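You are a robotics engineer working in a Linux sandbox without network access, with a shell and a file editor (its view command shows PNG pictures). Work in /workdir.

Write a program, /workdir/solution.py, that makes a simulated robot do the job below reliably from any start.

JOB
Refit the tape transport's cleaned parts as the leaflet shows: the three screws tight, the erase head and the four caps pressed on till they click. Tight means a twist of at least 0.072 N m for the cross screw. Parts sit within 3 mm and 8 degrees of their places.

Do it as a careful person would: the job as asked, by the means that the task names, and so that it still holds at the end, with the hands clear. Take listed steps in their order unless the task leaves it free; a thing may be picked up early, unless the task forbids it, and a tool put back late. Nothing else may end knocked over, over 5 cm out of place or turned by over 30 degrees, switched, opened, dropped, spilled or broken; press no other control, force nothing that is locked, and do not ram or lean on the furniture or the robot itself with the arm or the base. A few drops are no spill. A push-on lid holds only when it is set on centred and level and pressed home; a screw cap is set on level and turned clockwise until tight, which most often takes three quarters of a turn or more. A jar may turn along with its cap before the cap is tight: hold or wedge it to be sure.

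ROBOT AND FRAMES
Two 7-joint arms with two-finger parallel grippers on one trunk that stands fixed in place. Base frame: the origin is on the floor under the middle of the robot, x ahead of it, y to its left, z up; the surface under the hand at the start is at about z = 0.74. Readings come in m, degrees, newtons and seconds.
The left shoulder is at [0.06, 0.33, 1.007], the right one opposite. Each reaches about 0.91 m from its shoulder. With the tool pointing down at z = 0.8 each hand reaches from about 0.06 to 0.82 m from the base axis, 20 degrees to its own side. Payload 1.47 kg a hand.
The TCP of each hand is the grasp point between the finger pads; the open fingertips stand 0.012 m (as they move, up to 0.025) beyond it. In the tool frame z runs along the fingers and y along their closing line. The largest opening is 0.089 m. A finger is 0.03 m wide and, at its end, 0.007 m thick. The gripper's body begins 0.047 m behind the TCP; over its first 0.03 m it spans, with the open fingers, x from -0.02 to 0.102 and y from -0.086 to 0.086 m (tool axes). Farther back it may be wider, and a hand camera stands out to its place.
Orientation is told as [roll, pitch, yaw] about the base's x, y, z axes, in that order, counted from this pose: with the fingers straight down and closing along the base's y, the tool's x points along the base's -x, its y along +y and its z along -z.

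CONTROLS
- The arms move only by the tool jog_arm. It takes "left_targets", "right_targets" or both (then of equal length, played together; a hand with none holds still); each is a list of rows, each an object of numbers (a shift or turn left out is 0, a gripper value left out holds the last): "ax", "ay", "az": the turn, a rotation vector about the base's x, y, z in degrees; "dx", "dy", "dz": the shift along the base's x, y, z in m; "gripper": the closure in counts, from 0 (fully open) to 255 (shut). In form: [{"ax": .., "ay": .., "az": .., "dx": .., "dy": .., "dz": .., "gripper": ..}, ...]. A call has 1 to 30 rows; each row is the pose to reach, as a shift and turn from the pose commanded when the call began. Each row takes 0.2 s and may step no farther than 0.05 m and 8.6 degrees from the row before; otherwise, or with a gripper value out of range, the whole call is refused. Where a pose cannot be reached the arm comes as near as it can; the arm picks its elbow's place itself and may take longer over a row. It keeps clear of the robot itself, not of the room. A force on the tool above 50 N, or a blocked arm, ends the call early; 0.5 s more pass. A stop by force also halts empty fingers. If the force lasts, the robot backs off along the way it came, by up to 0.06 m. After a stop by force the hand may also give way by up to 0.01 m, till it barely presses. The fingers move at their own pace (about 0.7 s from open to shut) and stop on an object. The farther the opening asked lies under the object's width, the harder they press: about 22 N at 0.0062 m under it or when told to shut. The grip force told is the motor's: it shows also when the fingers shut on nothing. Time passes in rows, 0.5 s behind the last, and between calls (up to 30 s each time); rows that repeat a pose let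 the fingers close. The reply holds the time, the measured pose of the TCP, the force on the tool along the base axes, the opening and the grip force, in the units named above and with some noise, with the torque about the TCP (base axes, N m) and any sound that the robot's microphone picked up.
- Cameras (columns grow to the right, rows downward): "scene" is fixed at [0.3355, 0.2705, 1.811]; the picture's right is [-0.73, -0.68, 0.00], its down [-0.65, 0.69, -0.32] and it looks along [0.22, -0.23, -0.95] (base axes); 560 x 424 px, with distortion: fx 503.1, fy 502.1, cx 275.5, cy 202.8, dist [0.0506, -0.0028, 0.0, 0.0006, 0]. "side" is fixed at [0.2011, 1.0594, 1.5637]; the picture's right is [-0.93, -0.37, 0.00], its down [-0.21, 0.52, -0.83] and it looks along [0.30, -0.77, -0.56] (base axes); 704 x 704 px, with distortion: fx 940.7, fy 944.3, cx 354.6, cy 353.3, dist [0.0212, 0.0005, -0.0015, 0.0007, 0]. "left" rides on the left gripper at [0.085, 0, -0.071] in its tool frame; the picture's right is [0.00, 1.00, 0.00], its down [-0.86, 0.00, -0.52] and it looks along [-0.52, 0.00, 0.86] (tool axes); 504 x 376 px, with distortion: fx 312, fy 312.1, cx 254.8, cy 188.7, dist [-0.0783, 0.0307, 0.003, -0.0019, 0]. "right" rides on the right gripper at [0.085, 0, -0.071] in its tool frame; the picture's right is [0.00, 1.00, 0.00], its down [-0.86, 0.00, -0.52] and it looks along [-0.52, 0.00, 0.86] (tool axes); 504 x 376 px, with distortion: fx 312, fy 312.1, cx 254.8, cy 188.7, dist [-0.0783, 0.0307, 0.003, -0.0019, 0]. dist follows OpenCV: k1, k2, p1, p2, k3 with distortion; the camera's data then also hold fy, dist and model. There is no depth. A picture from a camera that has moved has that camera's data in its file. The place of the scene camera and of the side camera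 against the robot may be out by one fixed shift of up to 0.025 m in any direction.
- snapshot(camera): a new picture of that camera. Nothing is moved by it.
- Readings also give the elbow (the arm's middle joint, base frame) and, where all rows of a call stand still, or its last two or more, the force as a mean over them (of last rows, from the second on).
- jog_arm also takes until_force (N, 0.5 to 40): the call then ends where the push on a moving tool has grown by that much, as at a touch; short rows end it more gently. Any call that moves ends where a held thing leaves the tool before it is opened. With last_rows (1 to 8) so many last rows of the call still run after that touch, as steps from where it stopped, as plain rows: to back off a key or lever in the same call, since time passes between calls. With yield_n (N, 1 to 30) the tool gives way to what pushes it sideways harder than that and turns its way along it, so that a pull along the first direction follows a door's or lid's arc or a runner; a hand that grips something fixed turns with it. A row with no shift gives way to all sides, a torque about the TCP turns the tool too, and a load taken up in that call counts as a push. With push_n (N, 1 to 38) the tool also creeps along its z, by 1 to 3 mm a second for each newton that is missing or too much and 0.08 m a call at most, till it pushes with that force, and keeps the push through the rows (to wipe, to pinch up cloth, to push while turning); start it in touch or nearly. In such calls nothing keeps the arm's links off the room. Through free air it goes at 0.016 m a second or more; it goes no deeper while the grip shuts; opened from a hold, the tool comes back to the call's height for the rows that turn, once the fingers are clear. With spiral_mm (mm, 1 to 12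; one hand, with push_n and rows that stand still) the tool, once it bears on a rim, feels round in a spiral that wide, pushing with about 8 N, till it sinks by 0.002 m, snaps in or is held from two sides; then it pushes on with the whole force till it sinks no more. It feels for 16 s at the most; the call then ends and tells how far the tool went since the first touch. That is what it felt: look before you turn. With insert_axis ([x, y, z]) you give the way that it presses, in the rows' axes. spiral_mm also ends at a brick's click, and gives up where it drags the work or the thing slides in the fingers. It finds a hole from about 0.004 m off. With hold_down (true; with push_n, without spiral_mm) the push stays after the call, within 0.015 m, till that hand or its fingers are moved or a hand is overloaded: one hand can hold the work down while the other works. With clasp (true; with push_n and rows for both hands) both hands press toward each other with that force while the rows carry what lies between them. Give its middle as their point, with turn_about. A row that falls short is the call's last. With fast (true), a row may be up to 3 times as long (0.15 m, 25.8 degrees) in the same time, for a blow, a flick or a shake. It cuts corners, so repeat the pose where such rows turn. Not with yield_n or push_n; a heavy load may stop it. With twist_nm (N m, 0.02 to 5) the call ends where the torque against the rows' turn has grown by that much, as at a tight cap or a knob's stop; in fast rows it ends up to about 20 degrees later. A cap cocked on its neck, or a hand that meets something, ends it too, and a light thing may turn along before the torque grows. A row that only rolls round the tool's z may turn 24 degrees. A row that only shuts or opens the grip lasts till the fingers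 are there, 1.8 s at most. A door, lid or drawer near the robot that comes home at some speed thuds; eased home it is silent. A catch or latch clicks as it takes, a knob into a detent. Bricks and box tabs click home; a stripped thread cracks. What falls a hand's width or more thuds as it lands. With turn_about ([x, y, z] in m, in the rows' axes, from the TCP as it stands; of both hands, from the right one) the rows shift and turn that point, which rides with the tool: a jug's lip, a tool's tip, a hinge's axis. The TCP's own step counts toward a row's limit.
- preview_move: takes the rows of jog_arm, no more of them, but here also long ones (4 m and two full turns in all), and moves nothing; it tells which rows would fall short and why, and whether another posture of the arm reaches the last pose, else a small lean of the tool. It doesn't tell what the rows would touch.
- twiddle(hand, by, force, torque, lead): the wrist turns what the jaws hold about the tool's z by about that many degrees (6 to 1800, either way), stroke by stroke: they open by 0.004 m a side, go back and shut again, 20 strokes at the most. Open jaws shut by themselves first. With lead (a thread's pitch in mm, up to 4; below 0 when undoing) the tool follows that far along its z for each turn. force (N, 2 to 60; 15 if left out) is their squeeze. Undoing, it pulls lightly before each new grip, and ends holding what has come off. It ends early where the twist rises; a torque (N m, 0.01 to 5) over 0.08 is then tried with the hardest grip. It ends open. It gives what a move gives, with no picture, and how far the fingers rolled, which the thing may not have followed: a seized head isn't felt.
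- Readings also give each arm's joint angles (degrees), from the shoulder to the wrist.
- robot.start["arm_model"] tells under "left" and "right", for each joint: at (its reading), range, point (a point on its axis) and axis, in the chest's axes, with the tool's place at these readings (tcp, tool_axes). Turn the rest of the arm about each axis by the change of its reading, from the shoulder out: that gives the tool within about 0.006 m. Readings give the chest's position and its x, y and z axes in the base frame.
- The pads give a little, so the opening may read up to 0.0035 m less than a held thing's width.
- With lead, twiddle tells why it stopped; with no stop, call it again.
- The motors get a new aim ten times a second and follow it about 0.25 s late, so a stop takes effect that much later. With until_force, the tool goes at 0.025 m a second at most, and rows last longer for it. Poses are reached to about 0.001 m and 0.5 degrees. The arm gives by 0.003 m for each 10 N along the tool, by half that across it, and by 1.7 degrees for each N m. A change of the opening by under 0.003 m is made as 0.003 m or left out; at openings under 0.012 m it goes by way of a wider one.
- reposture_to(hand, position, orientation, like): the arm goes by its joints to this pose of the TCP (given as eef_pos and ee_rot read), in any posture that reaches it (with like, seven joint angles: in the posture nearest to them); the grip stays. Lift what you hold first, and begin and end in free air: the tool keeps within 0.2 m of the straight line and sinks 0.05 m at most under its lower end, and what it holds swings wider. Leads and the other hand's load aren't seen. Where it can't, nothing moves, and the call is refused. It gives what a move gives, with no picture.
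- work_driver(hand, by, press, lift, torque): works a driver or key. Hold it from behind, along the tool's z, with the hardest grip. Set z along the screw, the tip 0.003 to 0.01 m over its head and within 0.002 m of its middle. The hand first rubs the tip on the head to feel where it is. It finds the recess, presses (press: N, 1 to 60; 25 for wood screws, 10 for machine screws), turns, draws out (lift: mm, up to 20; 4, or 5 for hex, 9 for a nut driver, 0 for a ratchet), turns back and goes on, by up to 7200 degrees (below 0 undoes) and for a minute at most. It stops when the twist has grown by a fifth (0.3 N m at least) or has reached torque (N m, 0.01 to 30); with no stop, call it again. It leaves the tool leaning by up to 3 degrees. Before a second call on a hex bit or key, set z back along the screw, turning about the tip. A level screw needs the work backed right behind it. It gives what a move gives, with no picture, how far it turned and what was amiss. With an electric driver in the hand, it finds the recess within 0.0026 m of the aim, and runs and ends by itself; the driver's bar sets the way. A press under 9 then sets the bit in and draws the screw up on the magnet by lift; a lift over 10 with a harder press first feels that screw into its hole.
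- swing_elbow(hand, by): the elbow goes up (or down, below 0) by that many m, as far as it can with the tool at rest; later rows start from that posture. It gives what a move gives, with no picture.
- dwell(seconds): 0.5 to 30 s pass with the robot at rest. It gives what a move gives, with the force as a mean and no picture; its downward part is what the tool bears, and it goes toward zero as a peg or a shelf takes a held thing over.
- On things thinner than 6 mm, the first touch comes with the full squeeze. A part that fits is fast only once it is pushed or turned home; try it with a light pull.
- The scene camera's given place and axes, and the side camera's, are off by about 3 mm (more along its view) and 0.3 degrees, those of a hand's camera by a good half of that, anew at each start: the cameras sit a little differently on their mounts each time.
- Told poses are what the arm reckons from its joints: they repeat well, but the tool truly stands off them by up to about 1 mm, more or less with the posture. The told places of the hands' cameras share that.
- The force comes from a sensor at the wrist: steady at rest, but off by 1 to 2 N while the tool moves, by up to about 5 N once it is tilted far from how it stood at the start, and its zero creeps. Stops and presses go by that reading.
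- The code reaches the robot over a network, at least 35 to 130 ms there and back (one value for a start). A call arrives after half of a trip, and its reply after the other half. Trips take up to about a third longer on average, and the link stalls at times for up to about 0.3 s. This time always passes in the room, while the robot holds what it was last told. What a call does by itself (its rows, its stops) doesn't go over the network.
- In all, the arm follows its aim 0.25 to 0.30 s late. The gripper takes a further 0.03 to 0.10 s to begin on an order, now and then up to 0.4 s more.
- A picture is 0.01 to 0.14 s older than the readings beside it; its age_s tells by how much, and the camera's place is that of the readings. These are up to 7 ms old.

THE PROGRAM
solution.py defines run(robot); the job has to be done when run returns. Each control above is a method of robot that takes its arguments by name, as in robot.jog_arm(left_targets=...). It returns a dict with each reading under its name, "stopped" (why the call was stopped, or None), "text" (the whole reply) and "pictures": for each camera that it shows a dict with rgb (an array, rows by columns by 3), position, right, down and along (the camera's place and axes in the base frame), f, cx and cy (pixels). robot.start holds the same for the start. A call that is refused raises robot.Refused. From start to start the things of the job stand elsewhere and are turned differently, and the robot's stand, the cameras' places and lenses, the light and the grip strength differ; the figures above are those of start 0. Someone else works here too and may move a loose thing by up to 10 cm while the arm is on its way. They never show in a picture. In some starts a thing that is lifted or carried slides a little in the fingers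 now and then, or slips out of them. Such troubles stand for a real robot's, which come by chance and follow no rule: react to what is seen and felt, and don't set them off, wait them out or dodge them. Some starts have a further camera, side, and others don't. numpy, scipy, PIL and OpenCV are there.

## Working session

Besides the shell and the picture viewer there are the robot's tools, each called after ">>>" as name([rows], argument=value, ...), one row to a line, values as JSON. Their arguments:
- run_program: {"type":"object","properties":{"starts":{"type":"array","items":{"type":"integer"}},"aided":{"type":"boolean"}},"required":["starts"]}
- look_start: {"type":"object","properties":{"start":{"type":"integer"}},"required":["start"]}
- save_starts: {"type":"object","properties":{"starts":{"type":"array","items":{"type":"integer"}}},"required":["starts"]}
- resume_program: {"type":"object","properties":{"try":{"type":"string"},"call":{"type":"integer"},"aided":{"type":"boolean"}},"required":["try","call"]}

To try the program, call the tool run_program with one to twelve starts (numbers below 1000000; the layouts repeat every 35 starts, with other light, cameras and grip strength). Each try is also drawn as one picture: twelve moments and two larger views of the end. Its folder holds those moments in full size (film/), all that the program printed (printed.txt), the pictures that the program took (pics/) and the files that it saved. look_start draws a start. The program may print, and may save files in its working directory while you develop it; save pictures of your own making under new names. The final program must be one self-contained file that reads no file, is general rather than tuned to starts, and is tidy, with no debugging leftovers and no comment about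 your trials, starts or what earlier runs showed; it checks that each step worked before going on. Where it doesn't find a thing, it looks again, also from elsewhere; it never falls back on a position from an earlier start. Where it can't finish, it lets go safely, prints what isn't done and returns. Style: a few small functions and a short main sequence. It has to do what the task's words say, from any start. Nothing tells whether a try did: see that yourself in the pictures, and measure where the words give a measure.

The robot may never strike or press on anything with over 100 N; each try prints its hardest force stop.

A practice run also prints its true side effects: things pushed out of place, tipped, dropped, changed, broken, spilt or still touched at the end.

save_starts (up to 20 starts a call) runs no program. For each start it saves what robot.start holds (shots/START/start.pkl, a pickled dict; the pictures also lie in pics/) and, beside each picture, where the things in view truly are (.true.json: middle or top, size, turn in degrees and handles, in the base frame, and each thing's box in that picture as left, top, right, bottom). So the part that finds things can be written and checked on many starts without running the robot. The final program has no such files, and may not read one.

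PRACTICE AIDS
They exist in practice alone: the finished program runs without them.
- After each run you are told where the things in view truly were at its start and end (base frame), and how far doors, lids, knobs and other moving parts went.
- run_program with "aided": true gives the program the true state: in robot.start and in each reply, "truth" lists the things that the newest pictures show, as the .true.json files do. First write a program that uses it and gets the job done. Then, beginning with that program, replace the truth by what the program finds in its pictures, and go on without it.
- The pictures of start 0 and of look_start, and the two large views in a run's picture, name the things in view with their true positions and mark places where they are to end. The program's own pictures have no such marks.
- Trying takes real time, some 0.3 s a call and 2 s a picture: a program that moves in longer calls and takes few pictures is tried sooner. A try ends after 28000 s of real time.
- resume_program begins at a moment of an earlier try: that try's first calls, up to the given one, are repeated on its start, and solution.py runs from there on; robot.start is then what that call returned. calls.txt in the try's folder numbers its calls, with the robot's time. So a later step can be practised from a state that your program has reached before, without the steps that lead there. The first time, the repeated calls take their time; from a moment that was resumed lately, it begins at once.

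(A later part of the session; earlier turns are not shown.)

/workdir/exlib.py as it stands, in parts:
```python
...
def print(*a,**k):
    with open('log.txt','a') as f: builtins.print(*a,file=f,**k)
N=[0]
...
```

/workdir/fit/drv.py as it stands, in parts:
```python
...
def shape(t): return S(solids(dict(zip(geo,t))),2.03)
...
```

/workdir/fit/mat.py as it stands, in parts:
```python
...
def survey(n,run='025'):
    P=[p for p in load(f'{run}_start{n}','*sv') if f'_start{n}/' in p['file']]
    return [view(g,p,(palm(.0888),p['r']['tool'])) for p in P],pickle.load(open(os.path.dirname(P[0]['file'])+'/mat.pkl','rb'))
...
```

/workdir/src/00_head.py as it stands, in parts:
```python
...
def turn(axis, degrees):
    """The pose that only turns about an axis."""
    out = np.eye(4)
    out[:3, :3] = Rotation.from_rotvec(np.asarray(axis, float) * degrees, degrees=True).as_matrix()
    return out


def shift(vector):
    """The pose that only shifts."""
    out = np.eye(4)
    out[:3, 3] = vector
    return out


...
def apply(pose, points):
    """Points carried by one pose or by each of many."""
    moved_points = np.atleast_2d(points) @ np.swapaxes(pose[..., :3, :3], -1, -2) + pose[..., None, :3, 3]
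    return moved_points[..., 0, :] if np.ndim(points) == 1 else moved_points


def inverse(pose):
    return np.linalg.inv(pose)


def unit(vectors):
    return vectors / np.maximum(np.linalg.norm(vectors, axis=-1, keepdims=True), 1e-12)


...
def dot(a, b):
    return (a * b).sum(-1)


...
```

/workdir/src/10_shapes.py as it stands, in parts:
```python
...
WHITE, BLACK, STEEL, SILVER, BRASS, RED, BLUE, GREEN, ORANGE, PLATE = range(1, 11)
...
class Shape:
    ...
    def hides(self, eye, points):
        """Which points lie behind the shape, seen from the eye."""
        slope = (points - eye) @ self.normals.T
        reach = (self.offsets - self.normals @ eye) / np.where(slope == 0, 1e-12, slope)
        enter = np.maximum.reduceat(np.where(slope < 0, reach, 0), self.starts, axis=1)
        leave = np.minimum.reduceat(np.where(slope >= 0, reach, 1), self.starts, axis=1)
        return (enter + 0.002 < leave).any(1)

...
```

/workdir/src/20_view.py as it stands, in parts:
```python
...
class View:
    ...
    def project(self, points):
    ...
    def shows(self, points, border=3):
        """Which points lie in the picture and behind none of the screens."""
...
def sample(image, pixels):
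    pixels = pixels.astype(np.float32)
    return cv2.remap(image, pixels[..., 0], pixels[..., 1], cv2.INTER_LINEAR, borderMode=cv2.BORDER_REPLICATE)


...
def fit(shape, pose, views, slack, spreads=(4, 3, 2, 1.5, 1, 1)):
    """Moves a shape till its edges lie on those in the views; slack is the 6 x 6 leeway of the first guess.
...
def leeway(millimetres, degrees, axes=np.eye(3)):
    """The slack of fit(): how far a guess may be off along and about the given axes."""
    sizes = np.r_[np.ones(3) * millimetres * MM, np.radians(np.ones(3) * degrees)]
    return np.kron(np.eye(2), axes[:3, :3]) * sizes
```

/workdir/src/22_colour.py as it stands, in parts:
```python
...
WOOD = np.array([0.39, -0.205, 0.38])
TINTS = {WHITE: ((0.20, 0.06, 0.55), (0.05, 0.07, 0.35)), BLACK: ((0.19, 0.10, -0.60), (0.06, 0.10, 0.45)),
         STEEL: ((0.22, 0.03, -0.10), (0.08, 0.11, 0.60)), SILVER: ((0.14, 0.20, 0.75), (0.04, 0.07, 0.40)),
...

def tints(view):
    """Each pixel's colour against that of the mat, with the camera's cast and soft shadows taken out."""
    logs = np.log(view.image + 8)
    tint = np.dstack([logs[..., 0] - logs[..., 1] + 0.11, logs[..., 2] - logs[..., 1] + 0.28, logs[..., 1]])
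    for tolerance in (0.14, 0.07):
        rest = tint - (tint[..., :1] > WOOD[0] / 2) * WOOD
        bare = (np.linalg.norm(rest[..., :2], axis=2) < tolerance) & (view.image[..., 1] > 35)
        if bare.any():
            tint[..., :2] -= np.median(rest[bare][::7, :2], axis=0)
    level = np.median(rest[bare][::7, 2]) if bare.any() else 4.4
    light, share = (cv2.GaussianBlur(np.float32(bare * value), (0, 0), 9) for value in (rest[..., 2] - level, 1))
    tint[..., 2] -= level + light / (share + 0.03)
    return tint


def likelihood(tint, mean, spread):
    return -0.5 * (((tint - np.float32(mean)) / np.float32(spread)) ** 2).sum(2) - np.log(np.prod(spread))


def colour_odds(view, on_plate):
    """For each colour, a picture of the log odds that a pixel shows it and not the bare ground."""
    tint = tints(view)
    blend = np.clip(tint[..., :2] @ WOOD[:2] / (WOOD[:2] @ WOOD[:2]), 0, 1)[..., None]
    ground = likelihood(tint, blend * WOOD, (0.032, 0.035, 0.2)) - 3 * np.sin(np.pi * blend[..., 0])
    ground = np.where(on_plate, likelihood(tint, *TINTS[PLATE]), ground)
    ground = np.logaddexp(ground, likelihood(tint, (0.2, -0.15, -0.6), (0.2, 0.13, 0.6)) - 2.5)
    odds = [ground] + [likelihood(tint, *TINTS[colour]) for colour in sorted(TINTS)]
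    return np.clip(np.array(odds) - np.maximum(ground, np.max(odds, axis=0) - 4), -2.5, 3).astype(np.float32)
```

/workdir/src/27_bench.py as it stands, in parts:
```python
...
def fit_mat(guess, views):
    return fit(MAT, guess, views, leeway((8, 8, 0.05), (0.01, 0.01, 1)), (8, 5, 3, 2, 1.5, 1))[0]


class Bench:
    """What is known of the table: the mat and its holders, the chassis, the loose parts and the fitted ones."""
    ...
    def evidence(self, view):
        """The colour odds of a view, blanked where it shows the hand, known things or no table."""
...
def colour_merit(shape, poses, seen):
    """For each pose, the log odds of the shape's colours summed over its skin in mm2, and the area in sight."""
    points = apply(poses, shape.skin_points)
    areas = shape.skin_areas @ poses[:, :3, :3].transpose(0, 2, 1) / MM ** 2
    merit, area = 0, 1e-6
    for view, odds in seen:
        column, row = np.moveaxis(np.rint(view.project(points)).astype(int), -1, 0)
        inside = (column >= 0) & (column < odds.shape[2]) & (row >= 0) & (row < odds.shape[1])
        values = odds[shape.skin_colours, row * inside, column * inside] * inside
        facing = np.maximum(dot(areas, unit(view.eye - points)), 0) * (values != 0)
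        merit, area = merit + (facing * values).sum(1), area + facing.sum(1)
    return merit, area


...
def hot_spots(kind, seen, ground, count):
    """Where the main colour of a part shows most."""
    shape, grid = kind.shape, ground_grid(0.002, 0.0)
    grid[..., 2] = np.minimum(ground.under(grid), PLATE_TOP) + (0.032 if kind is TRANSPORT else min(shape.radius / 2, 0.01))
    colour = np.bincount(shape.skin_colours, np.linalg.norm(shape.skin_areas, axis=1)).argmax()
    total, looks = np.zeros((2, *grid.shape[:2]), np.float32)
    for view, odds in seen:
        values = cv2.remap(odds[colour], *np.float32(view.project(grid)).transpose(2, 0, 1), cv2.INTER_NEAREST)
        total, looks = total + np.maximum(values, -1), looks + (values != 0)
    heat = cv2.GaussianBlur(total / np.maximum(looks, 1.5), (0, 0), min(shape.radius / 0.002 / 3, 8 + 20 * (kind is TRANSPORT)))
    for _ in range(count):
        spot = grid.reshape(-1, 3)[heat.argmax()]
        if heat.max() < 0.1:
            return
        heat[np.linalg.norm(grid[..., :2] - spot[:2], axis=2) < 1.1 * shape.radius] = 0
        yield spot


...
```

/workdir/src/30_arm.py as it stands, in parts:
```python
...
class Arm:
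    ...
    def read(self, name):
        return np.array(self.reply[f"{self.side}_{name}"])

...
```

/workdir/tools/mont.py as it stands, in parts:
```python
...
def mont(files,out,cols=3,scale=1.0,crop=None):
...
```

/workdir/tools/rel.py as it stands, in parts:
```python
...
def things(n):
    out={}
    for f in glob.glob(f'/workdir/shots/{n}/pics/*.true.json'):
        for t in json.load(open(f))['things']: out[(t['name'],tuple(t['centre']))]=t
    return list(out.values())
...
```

```bash
cd /workdir; cat src/30_arm.py; cat exlib.py; cat ex12.py
```

```text
# ---------------------------------------------------------------- arms

DOWN = turn(Y, 180)
CAMERA = shift([0.085, 0, -0.071]) @ turn(Y, -31.1) @ turn(Z, 90)
FULL = 0.0888


def swing(a, b, axis):
    """Radians from one direction to another about an axis."""
    return np.arctan2(dot(np.cross(a, b), axis), dot(a, b))


def apart(a, b):
    """How far two poses differ: the shift, with the turn counted at 0.1 m from its axis."""
    return np.linalg.norm(difference(a, b) * [1, 1, 1, 0.1, 0.1, 0.1])


def between(start, goal, step=0.045, degrees=8.0):
    """Evenly spaced poses after the start, up to the goal."""
    way = difference(start, goal)
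    count = int(np.ceil(max(np.linalg.norm(way[:3]) / step, np.degrees(np.linalg.norm(way[3:])) / degrees, 1)))
    return [moved(start, way * (i + 1) / count) for i in range(count)]


class Arm:
    """One arm with its hand and camera."""

    def __init__(self, robot, side):
        self.robot, self.side, self.reply = robot, side, robot.start
        self.sign = 1 if side == "left" else -1
        shoulder = robot.start["arm_model"][side]["point"][0]
        self.shoulder = robot.start["chest position"] + np.dot(shoulder, robot.start["chest axes"])
        self.aim = self.pose
        self.mount = CAMERA

    def read(self, name):
        return np.array(self.reply[f"{self.side}_{name}"])

    @property
    def pose(self):
        roll, pitch, yaw = self.read("ee_rot")
        return shift(self.read("eef_pos")) @ turn(Z, yaw) @ turn(Y, pitch) @ turn(X, roll) @ DOWN

    def joints(self, poses):
        """Joint angles that give tool poses with the elbow straight up, and how far the arm is stretched."""
        upper, lower, z = 0.2977, 0.3512, poses[..., :3, 2]
        hub = poses[..., :3, 3] - 0.2468 * z - self.shoulder
        forearm = unit(hub * [1, 1, 0])
        for _ in range(8):
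            lever = unit(forearm - z * dot(forearm, z)[..., None])
            wrist = hub - 0.076 * lever
            out, span = unit(wrist * [1, 1, 0]), np.linalg.norm(wrist, axis=-1)
            slope, excess = np.arccos(wrist[..., 2] / span), (upper ** 2 - lower ** 2) / span
            lift = slope - np.arccos(np.clip((span + excess) / (2 * upper), -1, 1)) - 0.1773
            dip = slope + np.arccos(np.clip((span - excess) / (2 * lower), -1, 1)) + 0.2225
            forearm = out * np.sin(dip)[..., None] + Z * np.cos(dip)[..., None]
        angles = [swing(X, out, Z), lift, 0 * lift, dip - lift, swing(np.cross(Z, out), np.cross(lever, z), forearm),
                  np.arccos(np.clip(dot(forearm, z), -1, 1)), swing(lever, poses[..., :3, 0], z)]
        return np.degrees(np.stack(angles, -1)) * np.where(np.arange(7) % 2, 1, -self.sign), span

    def reaches(self, poses):
        """Which tool poses the arm takes with ease: not at full stretch, nor with a straight or wound-up wrist."""
        angles, span = self.joints(poses)
        return (span < 0.642) & (abs(angles[..., 4]) < 110) & (angles[..., 5] > 14) & (abs(angles[..., 6]) < 166)

    def jog(self, poses, opening=None, **options):
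        """Moves through poses; gives why it stopped early, if it did."""
        for first in range(0, len(poses), 30):
            rows = []
            for pose in poses[first:first + 30]:
                way = difference(self.aim, pose)
                rows.append(dict(zip(("dx", "dy", "dz", "ax", "ay", "az"), map(float, [*way[:3], *np.degrees(way[3:])]))))
                if opening is not None:
                    rows[-1]["gripper"] = int(round(np.clip(255 * (1 - opening / FULL), 0, 255)))
            self.reply = self.robot.jog_arm(**{f"{self.side}_targets": rows}, **options)
            stopped = self.reply["stopped"] or ("it fell short" if apart(self.pose, pose) > 0.004 else None)
            self.aim = self.pose if stopped or "push_n" in options else pose
            if stopped:
                return stopped
        return None

    def go(self, goal, opening=None, step=0.045, **options):
        return self.jog(between(self.aim, goal, step), opening, **options)

    def reposture(self, goal):
        """Goes to a pose by the joints, ending with the elbow straight up."""
        self.reply = self.robot.reposture_to(
            hand=self.side, position=goal[:3, 3].tolist(), like=self.joints(goal)[0].tolist(),
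            orientation=Rotation.from_matrix((goal @ DOWN)[:3, :3]).as_euler("xyz", degrees=True).tolist())
        self.aim = self.pose if self.reply["stopped"] else goal

    def look(self, *screens):
        """A view through the hand's camera, once the arm is at rest."""
        picture = self.robot.snapshot(camera=self.side)["pictures"][self.side]
        return View(picture, self.pose @ self.mount, [(fingers(float(self.read("width"))), self.pose), *screens])


import pickle,time,builtins
np.set_printoptions(suppress=True,linewidth=200,precision=4)
def print(*a,**k):
    with open('log.txt','a') as f: builtins.print(*a,file=f,**k)
N=[0]
def snap(arm,tag='',*screens):
    r=arm.robot.snapshot(camera=arm.side); p=r['pictures'][arm.side]
    d={k:v for k,v in arm.reply.items() if k!='pictures'}; d['pictures']=r['pictures']; d['truth']=r.get('truth'); d['tool']=arm.pose; d['width']=float(arm.read('width')); d['side']=arm.side; d['mount']=arm.mount
    pickle.dump(d,open(f'snap_{N[0]:03d}_{tag}.pkl','wb')); N[0]+=1
    return View(p,arm.pose@arm.mount,[(fingers(d['width']),arm.pose),*screens])
def facing(yaw,tilt=0):
    "tool orientation: camera on the side given by yaw (0 = +x); tilt>0 makes the camera look more steeply down"
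    return turn(Z,yaw+180)@turn(Y,tilt)@DOWN
def lookpose(pt,yaw,dist,tilt=0):
    return shift(pt)@facing(yaw,tilt)@shift(-CAMERA[:3,3]-dist*CAMERA[:3,2])
def show(a,tag='',goal=None):
    d=difference(a.aim if goal is None else goal,a.pose)
    print(tag,a.side[0],a.reply['t'],'err',(d[:3]*1e3).round(1),'pos',(a.read('eef_pos')*1e3).round(1),'F',a.read('contact_force'),'T',a.read('wrist_torque'),'w',round(a.read('width')*1e3,1),a.read('finger_force'),heard(a))
def heard(a): return ' | '.join(l for l in a.reply['text'].split('\n') if not l.startswith(('left_','right_','t:','chest','left joints','right joints'))).replace('the force on the tool changed by as much as was asked; the commanded pose now lies on the row\'s line, as far along as the tool got','FORCE')[:600]
def pp(p): return (p[:3,3]*1e3).round(1).tolist()+Rotation.from_matrix(p[:3,:3]).as_euler('xyz',degrees=True).round(1).tolist()
def hop(a,goal,z=.9,opening=None):
    "up, across, down"
    if not a.reaches(goal): print('NO REACH',pp(goal),a.joints(goal))
    s=a.aim.copy(); s[2,3]=max(s[2,3],z); e=goal.copy(); e[2,3]=max(e[2,3],z)
    def parts(p):
        t=Rotation.align_vectors([p[:3,2]],[-Z])[0]; x=t.inv().apply(p[:3,0]); d=p[:3,3]-a.shoulder; az=np.degrees(np.arctan2(d[1],d[0]))
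        return np.r_[p[:3,3],np.degrees(t.as_rotvec()),az+(np.degrees(np.arctan2(x[1],x[0]))-az+180)%360-180]
    A,B=parts(s),parts(e); n=int(np.ceil(max(np.linalg.norm((B-A)[:3])/.045,(np.linalg.norm((B-A)[3:6])+abs(B[6]-A[6]))/8,1)))
    mid=[shift(v[:3])@turn(v[3:6],1)@facing(v[6]) for v in np.linspace(A,B,n+1)[1:]]
    r=a.jog(between(a.aim,s)+mid+between(e,goal,.03)+[goal]*2,opening)
    if r: show(a,'HOP STOP '+r)
    return r
MOUNT=dict(left=(-2.0,-2.04,-.86,.15,.08,.12),right=(-.47,.66,.48,.1,.01,.09))
def arms(robot):
    if 'arm_model' not in robot.start: robot.start['arm_model']={s:dict(point=[[.06,.33*k,0]]) for s,k in(('left',1),('right',-1))}
    out=Arm(robot,'left'),Arm(robot,'right')
    for a in out:
        v=MOUNT[a.side]; a.mount=CAMERA@moved(np.eye(4),np.r_[np.array(v[:3])*MM,np.radians(v[3:])])
    return out
def ready(robot):
    L,R=arms(robot)
    for a in (L,R):
        a.go(shift([.45,.33*a.sign,1.03])@DOWN); a.reposture(shift([.58,.33*a.sign,1.0])@facing(0))
    return L,R
def park(a):
    hop(a,shift([.58,.36*a.sign,.98])@facing(0),.93); a.reposture(shift([.37,.38*a.sign,1.05])@facing(0))
def unpark(a): a.reposture(shift([.58,.36*a.sign,.98])@facing(0))
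def up(p,mm): return shift([0,0,mm*MM])@p
def at(x,y,z,yaw=0): return shift(np.array([x,y,z])*MM)@turn(Z,yaw)
def go(a,goal,opening=None,step=.02,hold=2,**k): return a.jog(between(a.aim,goal,step)+[goal]*hold,opening,**k)
def touch(a,goal,force=3,step=.002,**k):
    r=a.jog(between(a.aim,goal,step)+[goal],until_force=force,**k); show(a,'  touch'); return r
def rest(a,tag='',s=.5):
    a.reply=a.robot.dwell(seconds=s); show(a,tag)
def grip(a,w): a.jog([a.aim]*3,w)
FLAT=[1,1,.3]
def locate(a,shape,guess,yaws,dist=.14,slack=((3,3,.3),(.5,.5,4)),tag='loc'):
    V=[]
    for y,t in yaws:
        hop(a,lookpose(apply(guess,shape.middle),y,dist,t),.86); V.append(snap(a,tag))
    p,q=fit(shape,guess,V,leeway(np.array(slack[0]),np.array(slack[1]))); print(tag,pp(p),round(q,2)); return p
def inhand(a,shape,rel,view):
    p,q=fit(shape,a.pose@rel,[view],leeway(np.array([1.5,.15,.6]),np.array([.3,1.5,.5]),a.pose),(3,2,1.5,1,1,.8))
    new=inverse(a.pose)@p; d=difference(rel,new); print(' inhand',(d[:3]*1e3).round(2),np.degrees(d[3:]).round(1),round(q,2)); return new
def chassis(a,ch,views):
    p,q=fit(CHASSIS,ch,views,leeway(np.array([2,2,.2]),np.array([.05,.05,1])),(4,3,2,1.5,1,1,.8)); print(' chassis',pp(p),round(q,2)); return p
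CH=at(616.9,-58.8,779.5,-69.35)
ON=[(DRUM,CH@at(-20,42,16)),(AUDIO,CH@at(48,58,6))]

def align(a,g,tol=.35):
    for i in range(6):
        a.jog([up(g,3),g,g]); e=difference(g,a.pose)[:2]*1e3
        if np.linalg.norm(e)<tol: break
    print('  align',i,e.round(1))
def find_mat(views):
    grid=np.stack(np.meshgrid(np.arange(.25,1,.004),np.arange(-.8,.7,.004),[.748],indexing='ij'),-1)[:,:,0]
    votes=np.zeros(grid.shape[:2],np.float32)
    for v in views:
        px=v.project(grid); c=sample(v.image,px); ok=v.shows(grid.reshape(-1,3)).reshape(votes.shape)&(px[...,1]<270)
        votes+=ok*np.where(c[...,0]<.97*c[...,1],1,-1)
    s=cv2.blur(votes,(212,69),borderType=cv2.BORDER_CONSTANT); return grid.reshape(-1,3)[s.argmax()]
def run(robot):
    L,R=Arm(robot,'left'),Arm(robot,'right'); V=[]
    for a in (L,R):
        a.go(shift([.45,.33*a.sign,1.03])@DOWN); a.reposture(shift([.58,.33*a.sign,1.03])@facing(0)); go(a,a.aim)
        v=snap(a,'cal'); v2=View(robot.snapshot(camera=a.side)['pictures'][a.side],np.eye(4)) if 0 else v
        v.pose=np.eye(4); v.eye=np.zeros(3); v.screens=[]
        p,q=fit(fingers(float(a.read('width'))),inverse(CAMERA),[v],leeway(2,.2),(6,4,3,2,1.5,1,1)); a.mount=inverse(p); print('mount',(difference(CAMERA,a.mount)*[1e3,1e3,1e3,57.3,57.3,57.3]).round(2),q)
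        v.pose=a.pose@a.mount; v.eye=v.pose[:3,3]; v.screens=[(fingers(float(a.read('width'))),a.pose)]; V.append(v)
        go(a,shift([.55,.45*a.sign,1.03])@facing(0),step=.045,hold=0)
    m=find_mat(V); print('mat',m); pickle.dump(m,open('mat.pkl','wb'))
    for a in (L,R):
        for x,z,t,ys in((-.04,.93,0,(.40,.24,.08)),(.075,.91,31,(.08,.24,.40))):
            for y in ys:
                g=shift([m[0]+x,m[1]+y*a.sign,z])@facing(0,t); go(a,g,step=.045); snap(a,'sv'); print(a.reply['t'],a.reaches(g),a.read('joint angles'))
        go(a,shift([.55,.45*a.sign,1.03])@facing(0),step=.045,hold=0)
```

```bash
cd /workdir; cat fit/det.py fit/mat.py tools/dev.py tools/sh.py tools/rel.py tools/ld.py; cat mk.sh
```

```text
import sys,time; sys.path.insert(0,'/workdir/fit')
from mat import *
from rel import things
run=sys.argv[1]; I=[]
for n in map(int,sys.argv[2].split(',')):
    V,m=survey(n,run); V=V[:12]; t0=time.time(); b=Bench(fit_mat(shift(m),V)); take_stock(b,V); T=things(n%35)
    c=[t for t in T if 'chassis' in t['name']][0]; print(f'== {n} {time.time()-t0:.0f}s chassis',pp(b.chassis),c['centre'],c['yaw'],'found',len(b.loose))
    for t in b.loose:
        same=[x for x in T if t.kind.name in x['name']]; s=''; tilt=angle(t.pose[:3,2],Z); bad=not same or len(sys.argv)>3
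        if same:
            x=min(same,key=lambda x:np.linalg.norm(x['centre']-t.middle)); e=(t.middle-x['centre'])*1e3; s=f"err {e.round(1)} true tilt {x['tilt']} yaw {x['yaw']}"; bad|=abs(e).max()>2 or min(abs(tilt-x['tilt']),abs(180-tilt-x['tilt']) if len(t.kind.turns)>24 else 99)>3
            if t.kind.fold<3: dy=(np.degrees(np.arctan2(t.pose[1,0],t.pose[0,0]))-x['yaw']+90/t.kind.fold*2)%(360/t.kind.fold)-180/t.kind.fold; s+=f' dyaw {dy:.0f}'; bad|=abs(dy)>4
        if bad and (t.kind is not SCREWDRIVER or abs(apply(inverse(b.mat),t.middle)[:2]-[-.0915,-.278]).max()>.003): print(f'  {t.kind.name:14s}',(t.middle*1e3).round(0),f'tilt {tilt:.0f} merit {t.merit:.0f}',np.round(t.note,2),s)
        if t.kind in(CROSS_SCREW,ERASE_HEAD):
            v=min((v for v in V if v.shows(t.middle[None],12)[0]),key=lambda v:np.linalg.norm(v.eye-t.middle)); u=v.project(t.middle).astype(int); I.append(overlay(g,v,[(t.shape,t.pose)],box=(max(u[0]-22,0),max(u[1]-22,0),u[0]+22,u[1]+22),scale=4))
mont(I,'/workdir/v/a.png',8)
import sys,pickle; sys.path.insert(0,'/workdir/tools')
from dev import *
g=env(); globals().update({k:v for k,v in g.items() if k[0]!='_' and k not in('np','cv2','pickle','side')})
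def survey(n,run='025'):
    P=[p for p in load(f'{run}_start{n}','*sv') if f'_start{n}/' in p['file']]
    return [view(g,p,(palm(.0888),p['r']['tool'])) for p in P],pickle.load(open(os.path.dirname(P[0]['file'])+'/mat.pkl','rb'))
if __name__=='__main__':
  for n in (1,3,8,16):
    V,m=survey(n); p,q=fit(MAT,shift(m),V,leeway(np.array([8,8,.1]),np.array([.01,.01,.5])),(8,5,3,2,1.5,1)); print(n,pp(p),q)
    for i,sol in enumerate(HOLDERS.solids):
        s=Shape([sol],1); a,q=fit(s,p,V,leeway(np.array([4,4,.1]),.01),(5,3,2,1.5,1,1)); print('   ',i,(difference(p,a)[:2]*1e3).round(1),round(q,2),end='')
    print()
  mont([overlay(g,v,[(MAT,p),(HOLDERS,p)],1.4,(0,0,504,376)) for v in (V[1],V[5],V[7],V[11])],'/workdir/v/a.png',2)
import sys,glob,os; sys.path.insert(0,'/workdir/tools')
from ld import load,bgr,ortho,grid
from mont import mont
def use(*names):
    g={}
    for n in names: exec(compile(open(f'/workdir/src/{n}.py').read(),n,'exec'),g)
    return g
import numpy as np,cv2
np.set_printoptions(suppress=True,linewidth=200,precision=4)
def overlay(g,view,items,scale=4,box=None,gamma=.7,pad=14,size=None):
    pts=[]
    for shape,pose in items:
        i=shape.edges_seen(g['apply'](g['inverse'](pose),view.eye)); P=g['apply'](pose,shape.edge_points[i]); P=P[view.shows(P)]; pts.append(view.project(P))
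    allp=np.vstack(pts)
    if box is None:
        if len(allp)==0: box=(0,0,504,376)
        else: box=(max(0,int(allp[:,0].min())-pad),max(0,int(allp[:,1].min())-pad),int(allp[:,0].max())+pad,int(allp[:,1].max())+pad)
    im=(255*(view.image[box[1]:box[3],box[0]:box[2],::-1]/255)**gamma).astype(np.uint8)
    if size: scale=size/max(im.shape[:2])
    im=cv2.resize(im,None,fx=scale,fy=scale,interpolation=cv2.INTER_CUBIC)
    for k,uv in enumerate(pts):
        for u,v in (uv-box[:2]+.5)*scale-.5: cv2.circle(im,(int(u*16),int(v*16)),12,[(255,0,255),(0,255,0),(255,255,0)][k%3],-1,cv2.LINE_AA,4)
    return im
def toolpose(g,r,side):
    a,b,c=r[side+'_ee_rot']; return g['shift'](r[side+'_eef_pos'])@g['turn'](g['Z'],c)@g['turn'](g['Y'],b)@g['turn'](g['X'],a)@g['turn'](g['Y'],180)
def env():
    g={}
    for n in sorted(glob.glob('/workdir/src/*.py')): exec(compile(open(n).read(),n,'exec'),g)
    from scipy.spatial.transform import Rotation as Ro
    g['pp']=lambda p:(p[:3,3]*1e3).round(1).tolist()+Ro.from_matrix(p[:3,:3]).as_euler('xyz',degrees=True).round(1).tolist()
    return g
def view(g,p,*screens):
    r=p['r']; return g['View'](p,r['tool']@r['mount'],[(g['fingers'](r['width']),r['tool']),*screens])
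def side(g,p,point,w=.02,h=.016,res=.00005,gamma=.7):
    "picture projected on the upright plane through a point that faces the camera"
    v=view(g,p); q=dict(p,position=v.eye,right=v.pose[:3,0],down=v.pose[:3,1],along=v.pose[:3,2])
    u=g['unit'](np.cross(point-v.eye,[0,0,1])); return grid(ortho(q,point,u,(0,0,1),w,h,res,gamma),w,h,res,.001)
import sys; sys.path.insert(0,'/workdir/tools')
from dev import *
# sh.py run pattern[,pattern] cols scale [x0 y0 x1 y1]
P=[p for pat in sys.argv[2].split(',') for p in load(sys.argv[1],pat)]; s=float(sys.argv[4]); b=list(map(int,sys.argv[5:9])) or [0,0,504,376]
I=[]
for p in P:
    im=cv2.resize(bgr(p,.7)[b[1]:b[3],b[0]:b[2]],None,fx=s,fy=s,interpolation=cv2.INTER_CUBIC if s>1 else cv2.INTER_AREA); cv2.putText(im,os.path.basename(p['file'])[5:-4],(3,12),0,.45,(0,255,255),1); I.append(im)
mont(I,'/workdir/v/a.png',int(sys.argv[3]))
import json,glob,numpy as np
def things(n):
    out={}
    for f in glob.glob(f'/workdir/shots/{n}/pics/*.true.json'):
        for t in json.load(open(f))['things']: out[(t['name'],tuple(t['centre']))]=t
    return list(out.values())
if __name__=='__main__':
    R={}
    for n in range(35):
        T=things(n); w=sorted([t['centre'] for t in T if 'washer' in t['name']],key=lambda c:c[1]); c=[t for t in T if 'chassis' in t['name']][0]
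        a=np.radians(c['yaw']); Rm=np.array([[np.cos(a),-np.sin(a)],[np.sin(a),np.cos(a)]]); H=np.array([[-.038,.042],[-.002,.042],[.064,.058]])@Rm.T+c['centre'][:2]
        d=[np.linalg.norm(H-[.06,.33*s],axis=1).max() for s in(1,-1)]
        print(n,c['centre'][:2],c['yaw'],[(round(x[0]-c['centre'][0],3),round(x[1]-c['centre'][1],3),x[2]) for x in w],np.round(d,3))
        for t in T: R.setdefault(t['name'],[]).append(np.array(t['centre'])-c['centre'])
    for k,v in R.items(): v=np.array(v); print(k,len(v),v.min(0).round(3),v.max(0).round(3))
import pickle,glob,numpy as np,cv2
def load(run,pat='*'):
    out=[]
    for f in sorted(glob.glob(f'/workdir/runs/{run}*/snap_{pat}.pkl')):
        r=pickle.load(open(f,'rb')); (cam,p),=r['pictures'].items(); p['cam']=cam; p['r']=r; p['file']=f; out.append(p)
    return out
def bgr(p,gamma=1): return (255*(p['rgb'][...,::-1]/255.)**gamma).astype(np.uint8)
from scipy.spatial.transform import Rotation as Rot
def K(p): return np.array([[p['f'],0,p['cx']],[0,p['fy'],p['cy']],[0,0,1]])
def proj(p,X):
    R=np.array([p['right'],p['down'],p['along']]); c=(np.asarray(X,float)-p['position'])@R.T
    x,y=c[...,0]/c[...,2],c[...,1]/c[...,2]; k1,k2,p1,p2,_=p['dist']; r=x*x+y*y; g=1+k1*r+k2*r*r
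    return np.stack([p['f']*(x*g+2*p1*x*y+p2*(r+2*x*x))+p['cx'],p['fy']*(y*g+p1*(r+2*y*y)+2*p2*x*y)+p['cy']],-1)
def ortho(p,o,u,v,w,h,res,gamma=.7):
    a,b=np.meshgrid(np.arange(-w/2,w/2,res),np.arange(h/2,-h/2,-res))
    uv=proj(p,np.array(o)+a[...,None]*np.array(u)+b[...,None]*np.array(v)).astype(np.float32)
    return cv2.remap(bgr(p,gamma),uv[...,0],uv[...,1],cv2.INTER_CUBIC)
def grid(im,w,h,res,step=.01):
    im=im.copy();o=im.copy()
    for k in range(-30,31):
        x=int(round((k*step+w/2)/res));y=int(round((h/2-k*step)/res))
        cv2.line(o,(x,0),(x,im.shape[0]),(255,255,0) if k%5 else (0,0,255),1);cv2.line(o,(0,y),(im.shape[1],y),(255,255,0) if k%5 else (0,0,255),1)
    return cv2.addWeighted(im,.75,o,.25,0)
def ray(p,uv):
    x=cv2.undistortPoints(np.array([[uv]],float),K(p),np.array(p['dist']))[0,0]
    return p['position'],x[0]*p['right']+x[1]*p['down']+p['along']
def tri(rs):
    A=0;b=0
    for o,v in rs:
        v=v/np.linalg.norm(v);M=np.eye(3)-np.outer(v,v);A=A+M;b=b+M@o
    return np.linalg.solve(A,b)
cat src/00_head.py src/10_shapes.py src/15_models.py src/20_view.py src/30_arm.py exlib.py $1 > solution.py
```

View /workdir/start0/pics/000_scene.png

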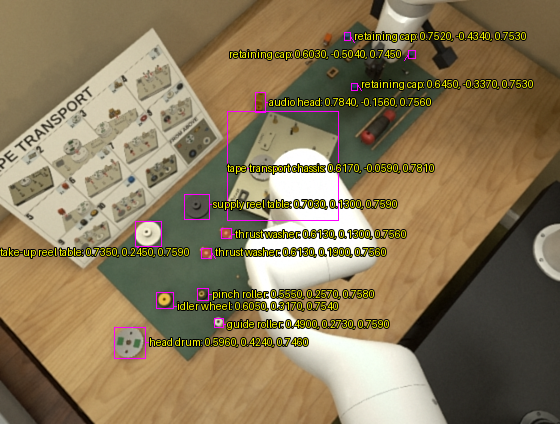

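```bash
cd /workdir; python tools/sh.py 025_start1/ '*sv' 3 0.9 2>&1 | tail -1; ls runs/025_start1 | head -30; python - <<'E'
import sys; sys.path.insert(0,'/workdir/fit')
from mat import *
V,m=survey(1)
mont([cv2.resize((255*(v.image[...,::-1]/255)**.7).astype(np.uint8),None,fx=.9,fy=.9) for v in V[:12]],'/workdir/v/a.png',3)
E
```

```text
ValueError: max() iterable argument is empty
calls.txt
film
film.png
log.txt
mat.pkl
pics
printed.txt
snap_000_cal.pkl
snap_001_cal.pkl
snap_002_sv.pkl
snap_003_sv.pkl
snap_004_sv.pkl
snap_005_sv.pkl
snap_006_sv.pkl
snap_007_sv.pkl
snap_008_sv.pkl
snap_009_sv.pkl
snap_010_sv.pkl
snap_011_sv.pkl
snap_012_sv.pkl
snap_013_sv.pkl
solution.py
```

View /workdir/v/a.png

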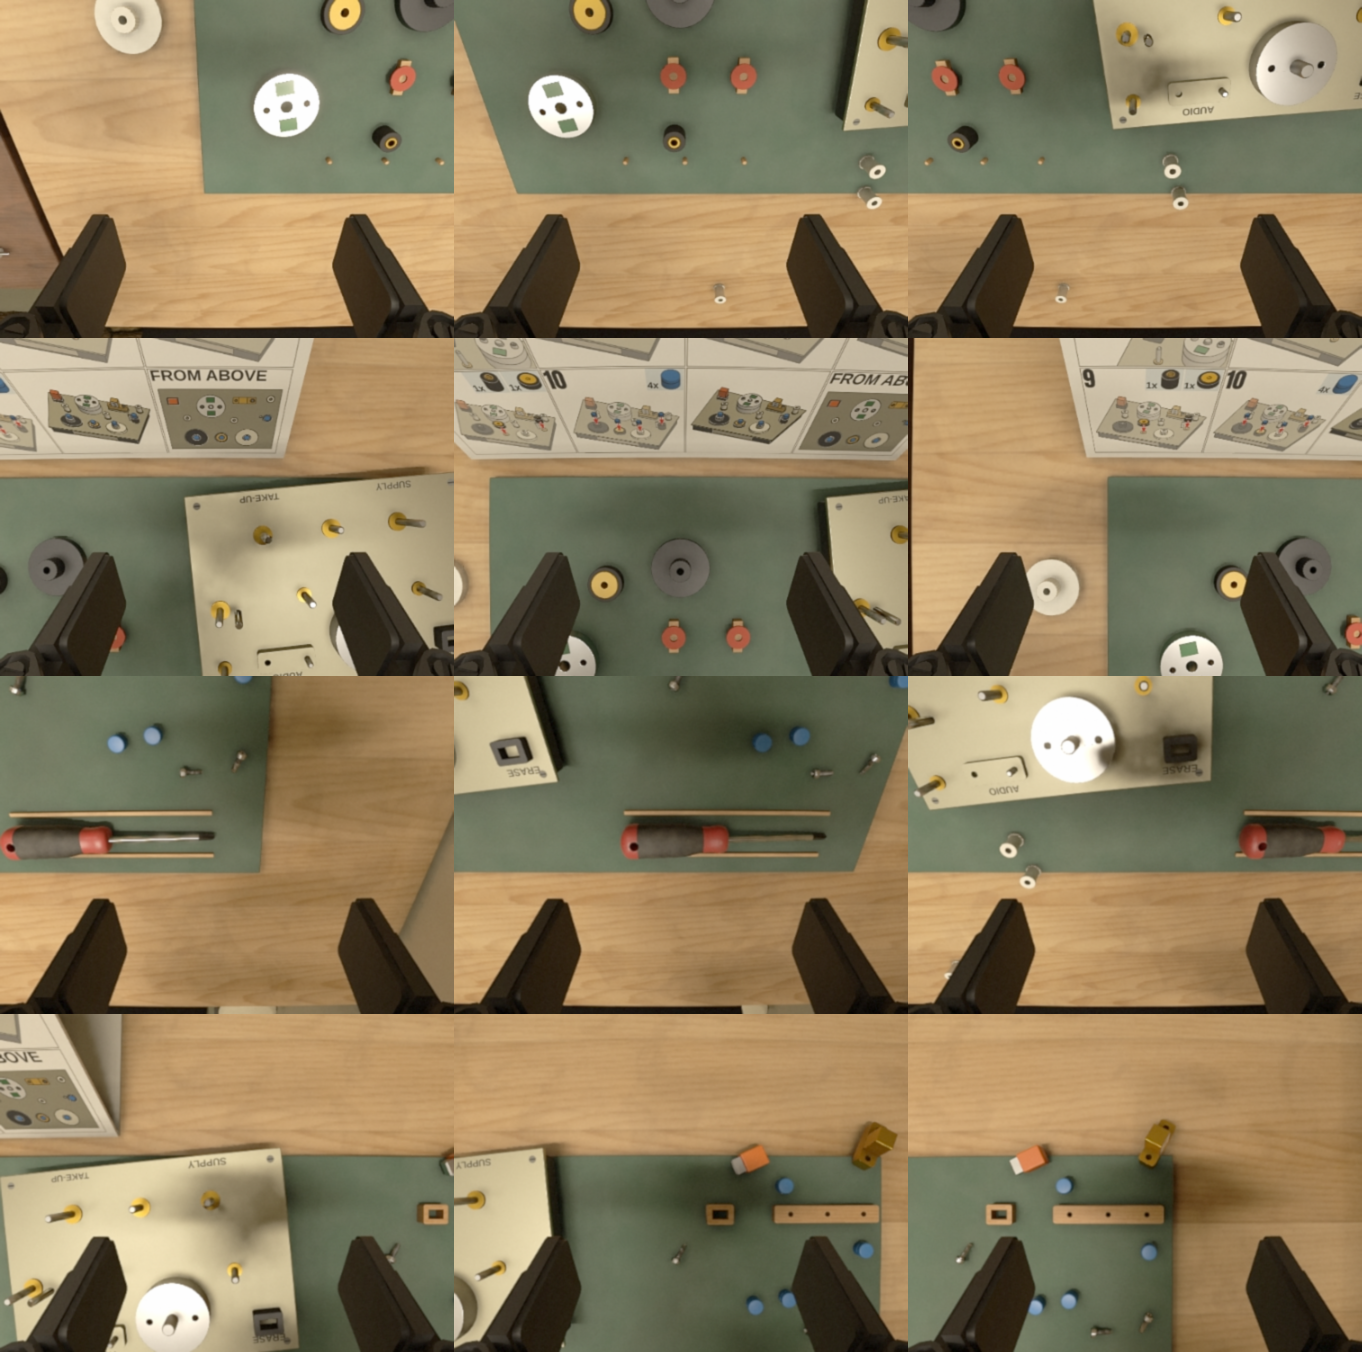

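```bash
cd /workdir; cat > fit/dbg.py <<'E'
import sys,time; sys.path.insert(0,'/workdir/fit')
from mat import *
from rel import things
import collections
S=collections.defaultdict(list)
for n in map(int,sys.argv[1].split(',')):
    V,m=survey(n); V=V[:12]; T=things(n%35); TT=[tints(v) for v in V]
    for t in T:
        k=[k for k in LOOSE_KINDS if k.name in t['name']]
        if not k or t['tilt']>2: continue
        k=k[0]; p=shift(t['centre'])@turn(Z,t['yaw'])@shift(-k.shape.middle); p,q=fit(k.shape,p,V,leeway((1,1,.3),(.1,.1,2)),(2,1.5,1))
        for v,tt in zip(V,TT):
            P=apply(p,k.shape.skin_points); N=unit(k.shape.skin_areas@p[:3,:3].T); f=dot(N,unit(v.eye-P))
            ok=v.shows(P)&(f>.3)&~k.shape.hides(apply(inverse(p),v.eye),k.shape.skin_points)
            if not ok.any(): continue
            c=sample(tt,v.project(P[ok])[None])[0]
            for col,top,x in zip(k.shape.skin_colours[ok],N[ok,2]>.9,c): S[k.name,col,top].append(x)
for key in sorted(S):
    a=np.array(S[key]); print(f'{key[0]:14s}',key[1],'top ' if key[2] else 'side',len(a),*[np.percentile(a[:,i],[10,50,90]).round(2) for i in range(3)])
E
python fit/dbg.py 1,2,3,4,5,6,7,8,9,12,16,20
```

```text
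audio head     5 side 1242 [0.16 0.33 0.63] [-1.52 -0.96 -0.35] [-0.93 -0.49 -0.03]
audio head     5 top  1709 [0.27 0.38 0.47] [-1.11 -0.81 -0.52] [-0.02  0.58  1.05]
guide roller   1 side 10101 [0.17 0.28 0.35] [-0.16 -0.06  0.02] [-0.13  0.08  0.4 ]
guide roller   1 top  9014 [0.13 0.19 0.29] [-0.04  0.09  0.13] [0.16 0.76 0.89]
head drum      4 top  4613 [0.1  0.14 0.17] [0.15 0.2  0.27] [0.57 0.86 1.11]
head drum      8 top  895 [-0.22 -0.07  0.03] [-0.23 -0.08  0.05] [0.03 0.13 0.27]
idler wheel    2 side 837 [0.08 0.23 0.42] [-0.23 -0.06  0.04] [-1.59 -1.25 -0.74]
idler wheel    2 top  2432 [0.15 0.27 0.35] [-0.41 -0.07  0.08] [-0.42 -0.28  0.02]
idler wheel    5 side 111 [0.33 0.35 0.38] [-0.72 -0.51 -0.4 ] [0.03 0.25 0.39]
idler wheel    5 top  3415 [0.32 0.35 0.38] [-0.8  -0.53 -0.37] [0.52 0.73 0.85]
pinch roller   2 side 3112 [0.11 0.22 0.42] [-0.18 -0.05  0.04] [-1.53 -1.24 -0.75]
pinch roller   2 top  2892 [0.13 0.23 0.32] [-0.31  0.03  0.1 ] [-0.46 -0.34 -0.14]
pinch roller   5 side 122 [0.24 0.35 0.38] [-0.67 -0.53 -0.43] [-0.05  0.26  0.52]
pinch roller   5 top  596 [0.17 0.32 0.37] [-0.68 -0.47 -0.21] [0.28 0.59 0.89]
retaining cap  7 side 9468 [-0.52 -0.33  0.08] [0.13 0.44 0.57] [-0.99 -0.58 -0.17]
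retaining cap  7 top  19283 [-0.37 -0.23 -0.09] [0.42 0.51 0.58] [0.11 0.31 0.51]
supply reel    2 side 962 [-0.    0.15  0.26] [-0.12  0.02  0.13] [-1.72 -1.22 -0.78]
supply reel    2 top  6841 [0.15 0.17 0.19] [0.13 0.15 0.17] [-0.32 -0.08  0.14]
take-up reel   1 side 779 [0.14 0.2  0.24] [-0.07 -0.    0.04] [-0.18  0.22  0.47]
take-up reel   1 top  5829 [0.16 0.18 0.2 ] [0.06 0.09 0.11] [0.7  0.87 0.97]
thrust washer  6 side 1668 [0.71 0.87 0.95] [-0.27 -0.17 -0.09] [-0.91 -0.52 -0.1 ]
thrust washer  6 top  13990 [0.75 0.95 0.99] [-0.15 -0.08 -0.04] [-0.23 -0.16 -0.07]
```

```bash
cd /workdir; python - <<'E'
import re
s=open('src/22_colour.py').read()
a=s.index('TINTS = {'); b=s.index('def tints')
s=s[:a]+'''SHADE = np.array([0.02, -0.12, -0.8])
TINTS = {WHITE: ((0.20, 0.08, 0.78), (0.05, 0.055, 0.25)), BLACK: ((0.20, 0.08, -0.25), (0.06, 0.09, 0.25)),
         STEEL: ((0.22, 0.03, 0.10), (0.08, 0.10, 0.55)), SILVER: ((0.14, 0.20, 0.85), (0.04, 0.06, 0.30)),
         BRASS: ((0.36, -0.66, 0.60), (0.07, 0.20, 0.35)), RED: ((0.93, -0.08, -0.16), (0.12, 0.07, 0.25)),
         BLUE: ((-0.25, 0.51, 0.30), (0.12, 0.10, 0.25)), GREEN: ((-0.08, -0.08, 0.15), (0.10, 0.12, 0.20)),
         ORANGE: ((0.75, -0.25, 0.30), (0.10, 0.12, 0.30)), PLATE: ((0.19, 0.00, 0.65), (0.025, 0.035, 0.35))}


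'''+s[b:]
s=s.replace('''    odds = [ground] + [likelihood(tint, *TINTS[colour]) for colour in sorted(TINTS)]
''','''    odds = [likelihood(tint, mean + shaded * SHADE, np.multiply(spread, 1 + 0.4 * shaded))
            for mean, spread in TINTS.values() for shaded in (0, 1)]
''')
s=s.replace('''    return np.clip(np.array(odds) - np.maximum(ground, np.max(odds, axis=0) - 4), -2.5, 3).astype(np.float32)''','''    odds = np.clip(np.array(odds) - np.maximum(ground, np.max(odds, axis=0) - 4), -2.5, 3).astype(np.float32)
    lit, shaded = odds[::2], odds[1::2]
    return np.concatenate([np.maximum(lit, shaded - 1.5), np.maximum(shaded, lit - 1.5)])''')
s=s.replace("For each colour, a picture","For each colour, lit and then shaded, a picture")
open('src/22_colour.py','w').write(s)
s=open('src/27_bench.py').read()
s=s.replace('''    merit, area = 0, 1e-6
''','''    colours = shape.skin_colours - 1 + len(TINTS) * (unit(areas)[..., 2] < 0.5)
    merit, area = 0, 1e-6
''').replace("odds[shape.skin_colours, row","odds[colours, row")
s=s.replace('''    colour = np.bincount(shape.skin_colours, np.linalg.norm(shape.skin_areas, axis=1)).argmax()
''','''    colour = np.bincount(shape.skin_colours - 1, np.maximum(shape.skin_areas @ kind.rests[0][2, :3], 0)).argmax()
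''')
open('src/27_bench.py','w').write(s)
E
(python fit/det.py 025 1,9,3 > /tmp/d1.txt 2>&1 &  python fit/det.py 025 6,7,8 > /tmp/d2.txt 2>&1; wait); cat /tmp/d1.txt /tmp/d2.txt
```

```text
== 1 44s chassis [726.3, -117.2, 779.7, -0.0, -0.2, 95.9] [0.72, -0.118, 0.781] 96.0 found 18
  audio head     [724. 198. 764.] tilt 0 merit 550 [0.2  1.07 1.  ] err [-100.7  722.5    3. ] true tilt 15 yaw -30.0 dyaw 7
  erase head     [ 808. -407.  754.] tilt 84 merit 1628 [0.48 2.37 0.  ] 
  guide roller   [878. -68. 852.] tilt 74 merit 126 [0.21 2.66 0.  ] err [302.2  -6.1  93. ] true tilt 0 yaw 138.0
  screw          [ 648. -473.  751.] tilt 82 merit 225 [0.39 1.56 1.  ] 
  screw          [537. -72. 756.] tilt 117 merit 140 [0.29 1.21 0.  ] 
  screw          [715. 214. 751.] tilt 82 merit 80 [0.34 2.22 1.  ] 
== 9 37s chassis [663.3, -109.6, 779.7, 0.0, 0.0, -90.0] [0.663, -0.11, 0.781] -90.0 found 17
  audio head     [608. 341. 760.] tilt 89 merit 400 [0.23 0.7  0.  ] err [-167.8  747.1   -0.9] true tilt 15 yaw 40.0 dyaw -87
  thrust washer  [613.  81. 755.] tilt 4 merit 439 [0.55 2.75 0.  ] err [-0.4  0.7 -0.7] true tilt 0 yaw -90.0
  erase head     [ 681. -453.  755.] tilt 90 merit 637 [0.44 1.83 1.  ] 
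  retaining cap  [ 781. -469.  747.] tilt 90 merit 478 [0.42 2.24 1.  ] err [ 0.5  0.7 -0.1] true tilt 86 yaw -112.0
  guide roller   [406. -21. 748.] tilt 90 merit 261 [0.32 0.47 1.  ] err [-3.8  0.2 -3. ] true tilt 0 yaw -103.0
  guide roller   [807. 303. 815.] tilt 112 merit 126 [0.22 2.7  0.  ] err [341.  234.   63.9] true tilt 0 yaw 112.0
  screw          [590. 330. 750.] tilt 88 merit 185 [0.34 2.32 0.  ] 
  screw          [471.  69. 750.] tilt 180 merit 98 [0.23 1.05 1.  ] 
== 3 41s chassis [644.2, 5.0, 778.8, -0.1, 0.1, 2.1] [0.644, 0.005, 0.781] 2.0 found 18
  audio head     [560. 437. 758.] tilt 89 merit 693 [0.28 1.05 0.  ] err [-44.2 714.2  -6.2] true tilt 0 yaw -77.0 dyaw -134
  erase head     [ 656. -382.  755.] tilt 90 merit 1099 [0.35 1.71 1.  ] 
  screw          [ 734. -431.  751.] tilt 82 merit 206 [0.35 1.58 1.  ] 
  screw          [565. 435. 743.] tilt 83 merit 160 [0.33 2.4  1.  ] 
  screw          [798.  46. 791.] tilt 92 merit 14 [0.21 1.04 0.  ] 
== 6 46s chassis [556.1, -129.6, 779.4, -0.0, 0.0, -164.1] [0.556, -0.13, 0.781] -164.0 found 18
  erase head     [ 778. -198.  747.] tilt 90 merit 1438 [0.45 2.09 1.  ] 
  screw          [ 732. -593.  751.] tilt 158 merit 205 [0.4  1.67 0.  ] 
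  screw          [493.  51. 756.] tilt 124 merit 136 [0.26 1.36 0.  ] 
  screw          [903. 317. 743.] tilt 83 merit 78 [0.26 1.46 1.  ] 
Traceback (most recent call last):
  File "/workdir/fit/det.py", line 15, in <module>
    v=min((v for v in V if v.shows(t.middle[None],12)[0]),key=lambda v:np.linalg.norm(v.eye-t.middle)); u=v.project(t.middle).astype(int); I.append(overlay(g,v,[(t.shape,t.pose)],box=(max(u[0]-22,0),max(u[1]-22,0),u[0]+22,u[1]+22),scale=4))
ValueError: min() iterable argument is empty
```

```bash
cd /workdir; cat > fit/ev.py <<'E'
import sys,time; sys.path.insert(0,'/workdir/fit')
from mat import *
from rel import things
n=int(sys.argv[1]); V,m=survey(n); V=V[:12]; b=Bench(fit_mat(shift(m),V)); c=[t for t in things(n%35) if 'chassis' in t['name']][0]
b.chassis=shift([*c['centre'][:2],PLATE_TOP])@turn(Z,c['yaw'])
C=np.array([(255,255,255),(90,0,90),(255,255,0),(200,200,200),(0,220,255),(0,0,255),(255,0,0),(0,255,0),(0,128,255),(120,170,170)],float)
I=[]
for i in map(int,sys.argv[2].split(',')):
    v=V[i]; o=b.evidence(v); k=o.argmax(0); s=np.clip(o.max(0),0,3)/3; im=C[k%10]*s[...,None]*np.where(k>=10,.6,1)[...,None]; im[(o==0).all(0)]=(40,25,10)
    I+=[(255*(v.image[...,::-1]/255)**.7).astype(np.uint8),im.astype(np.uint8)]
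mont(I,'/workdir/v/a.png',2)
E
python fit/ev.py 1 2,6,10
```

```text
(no output)
```

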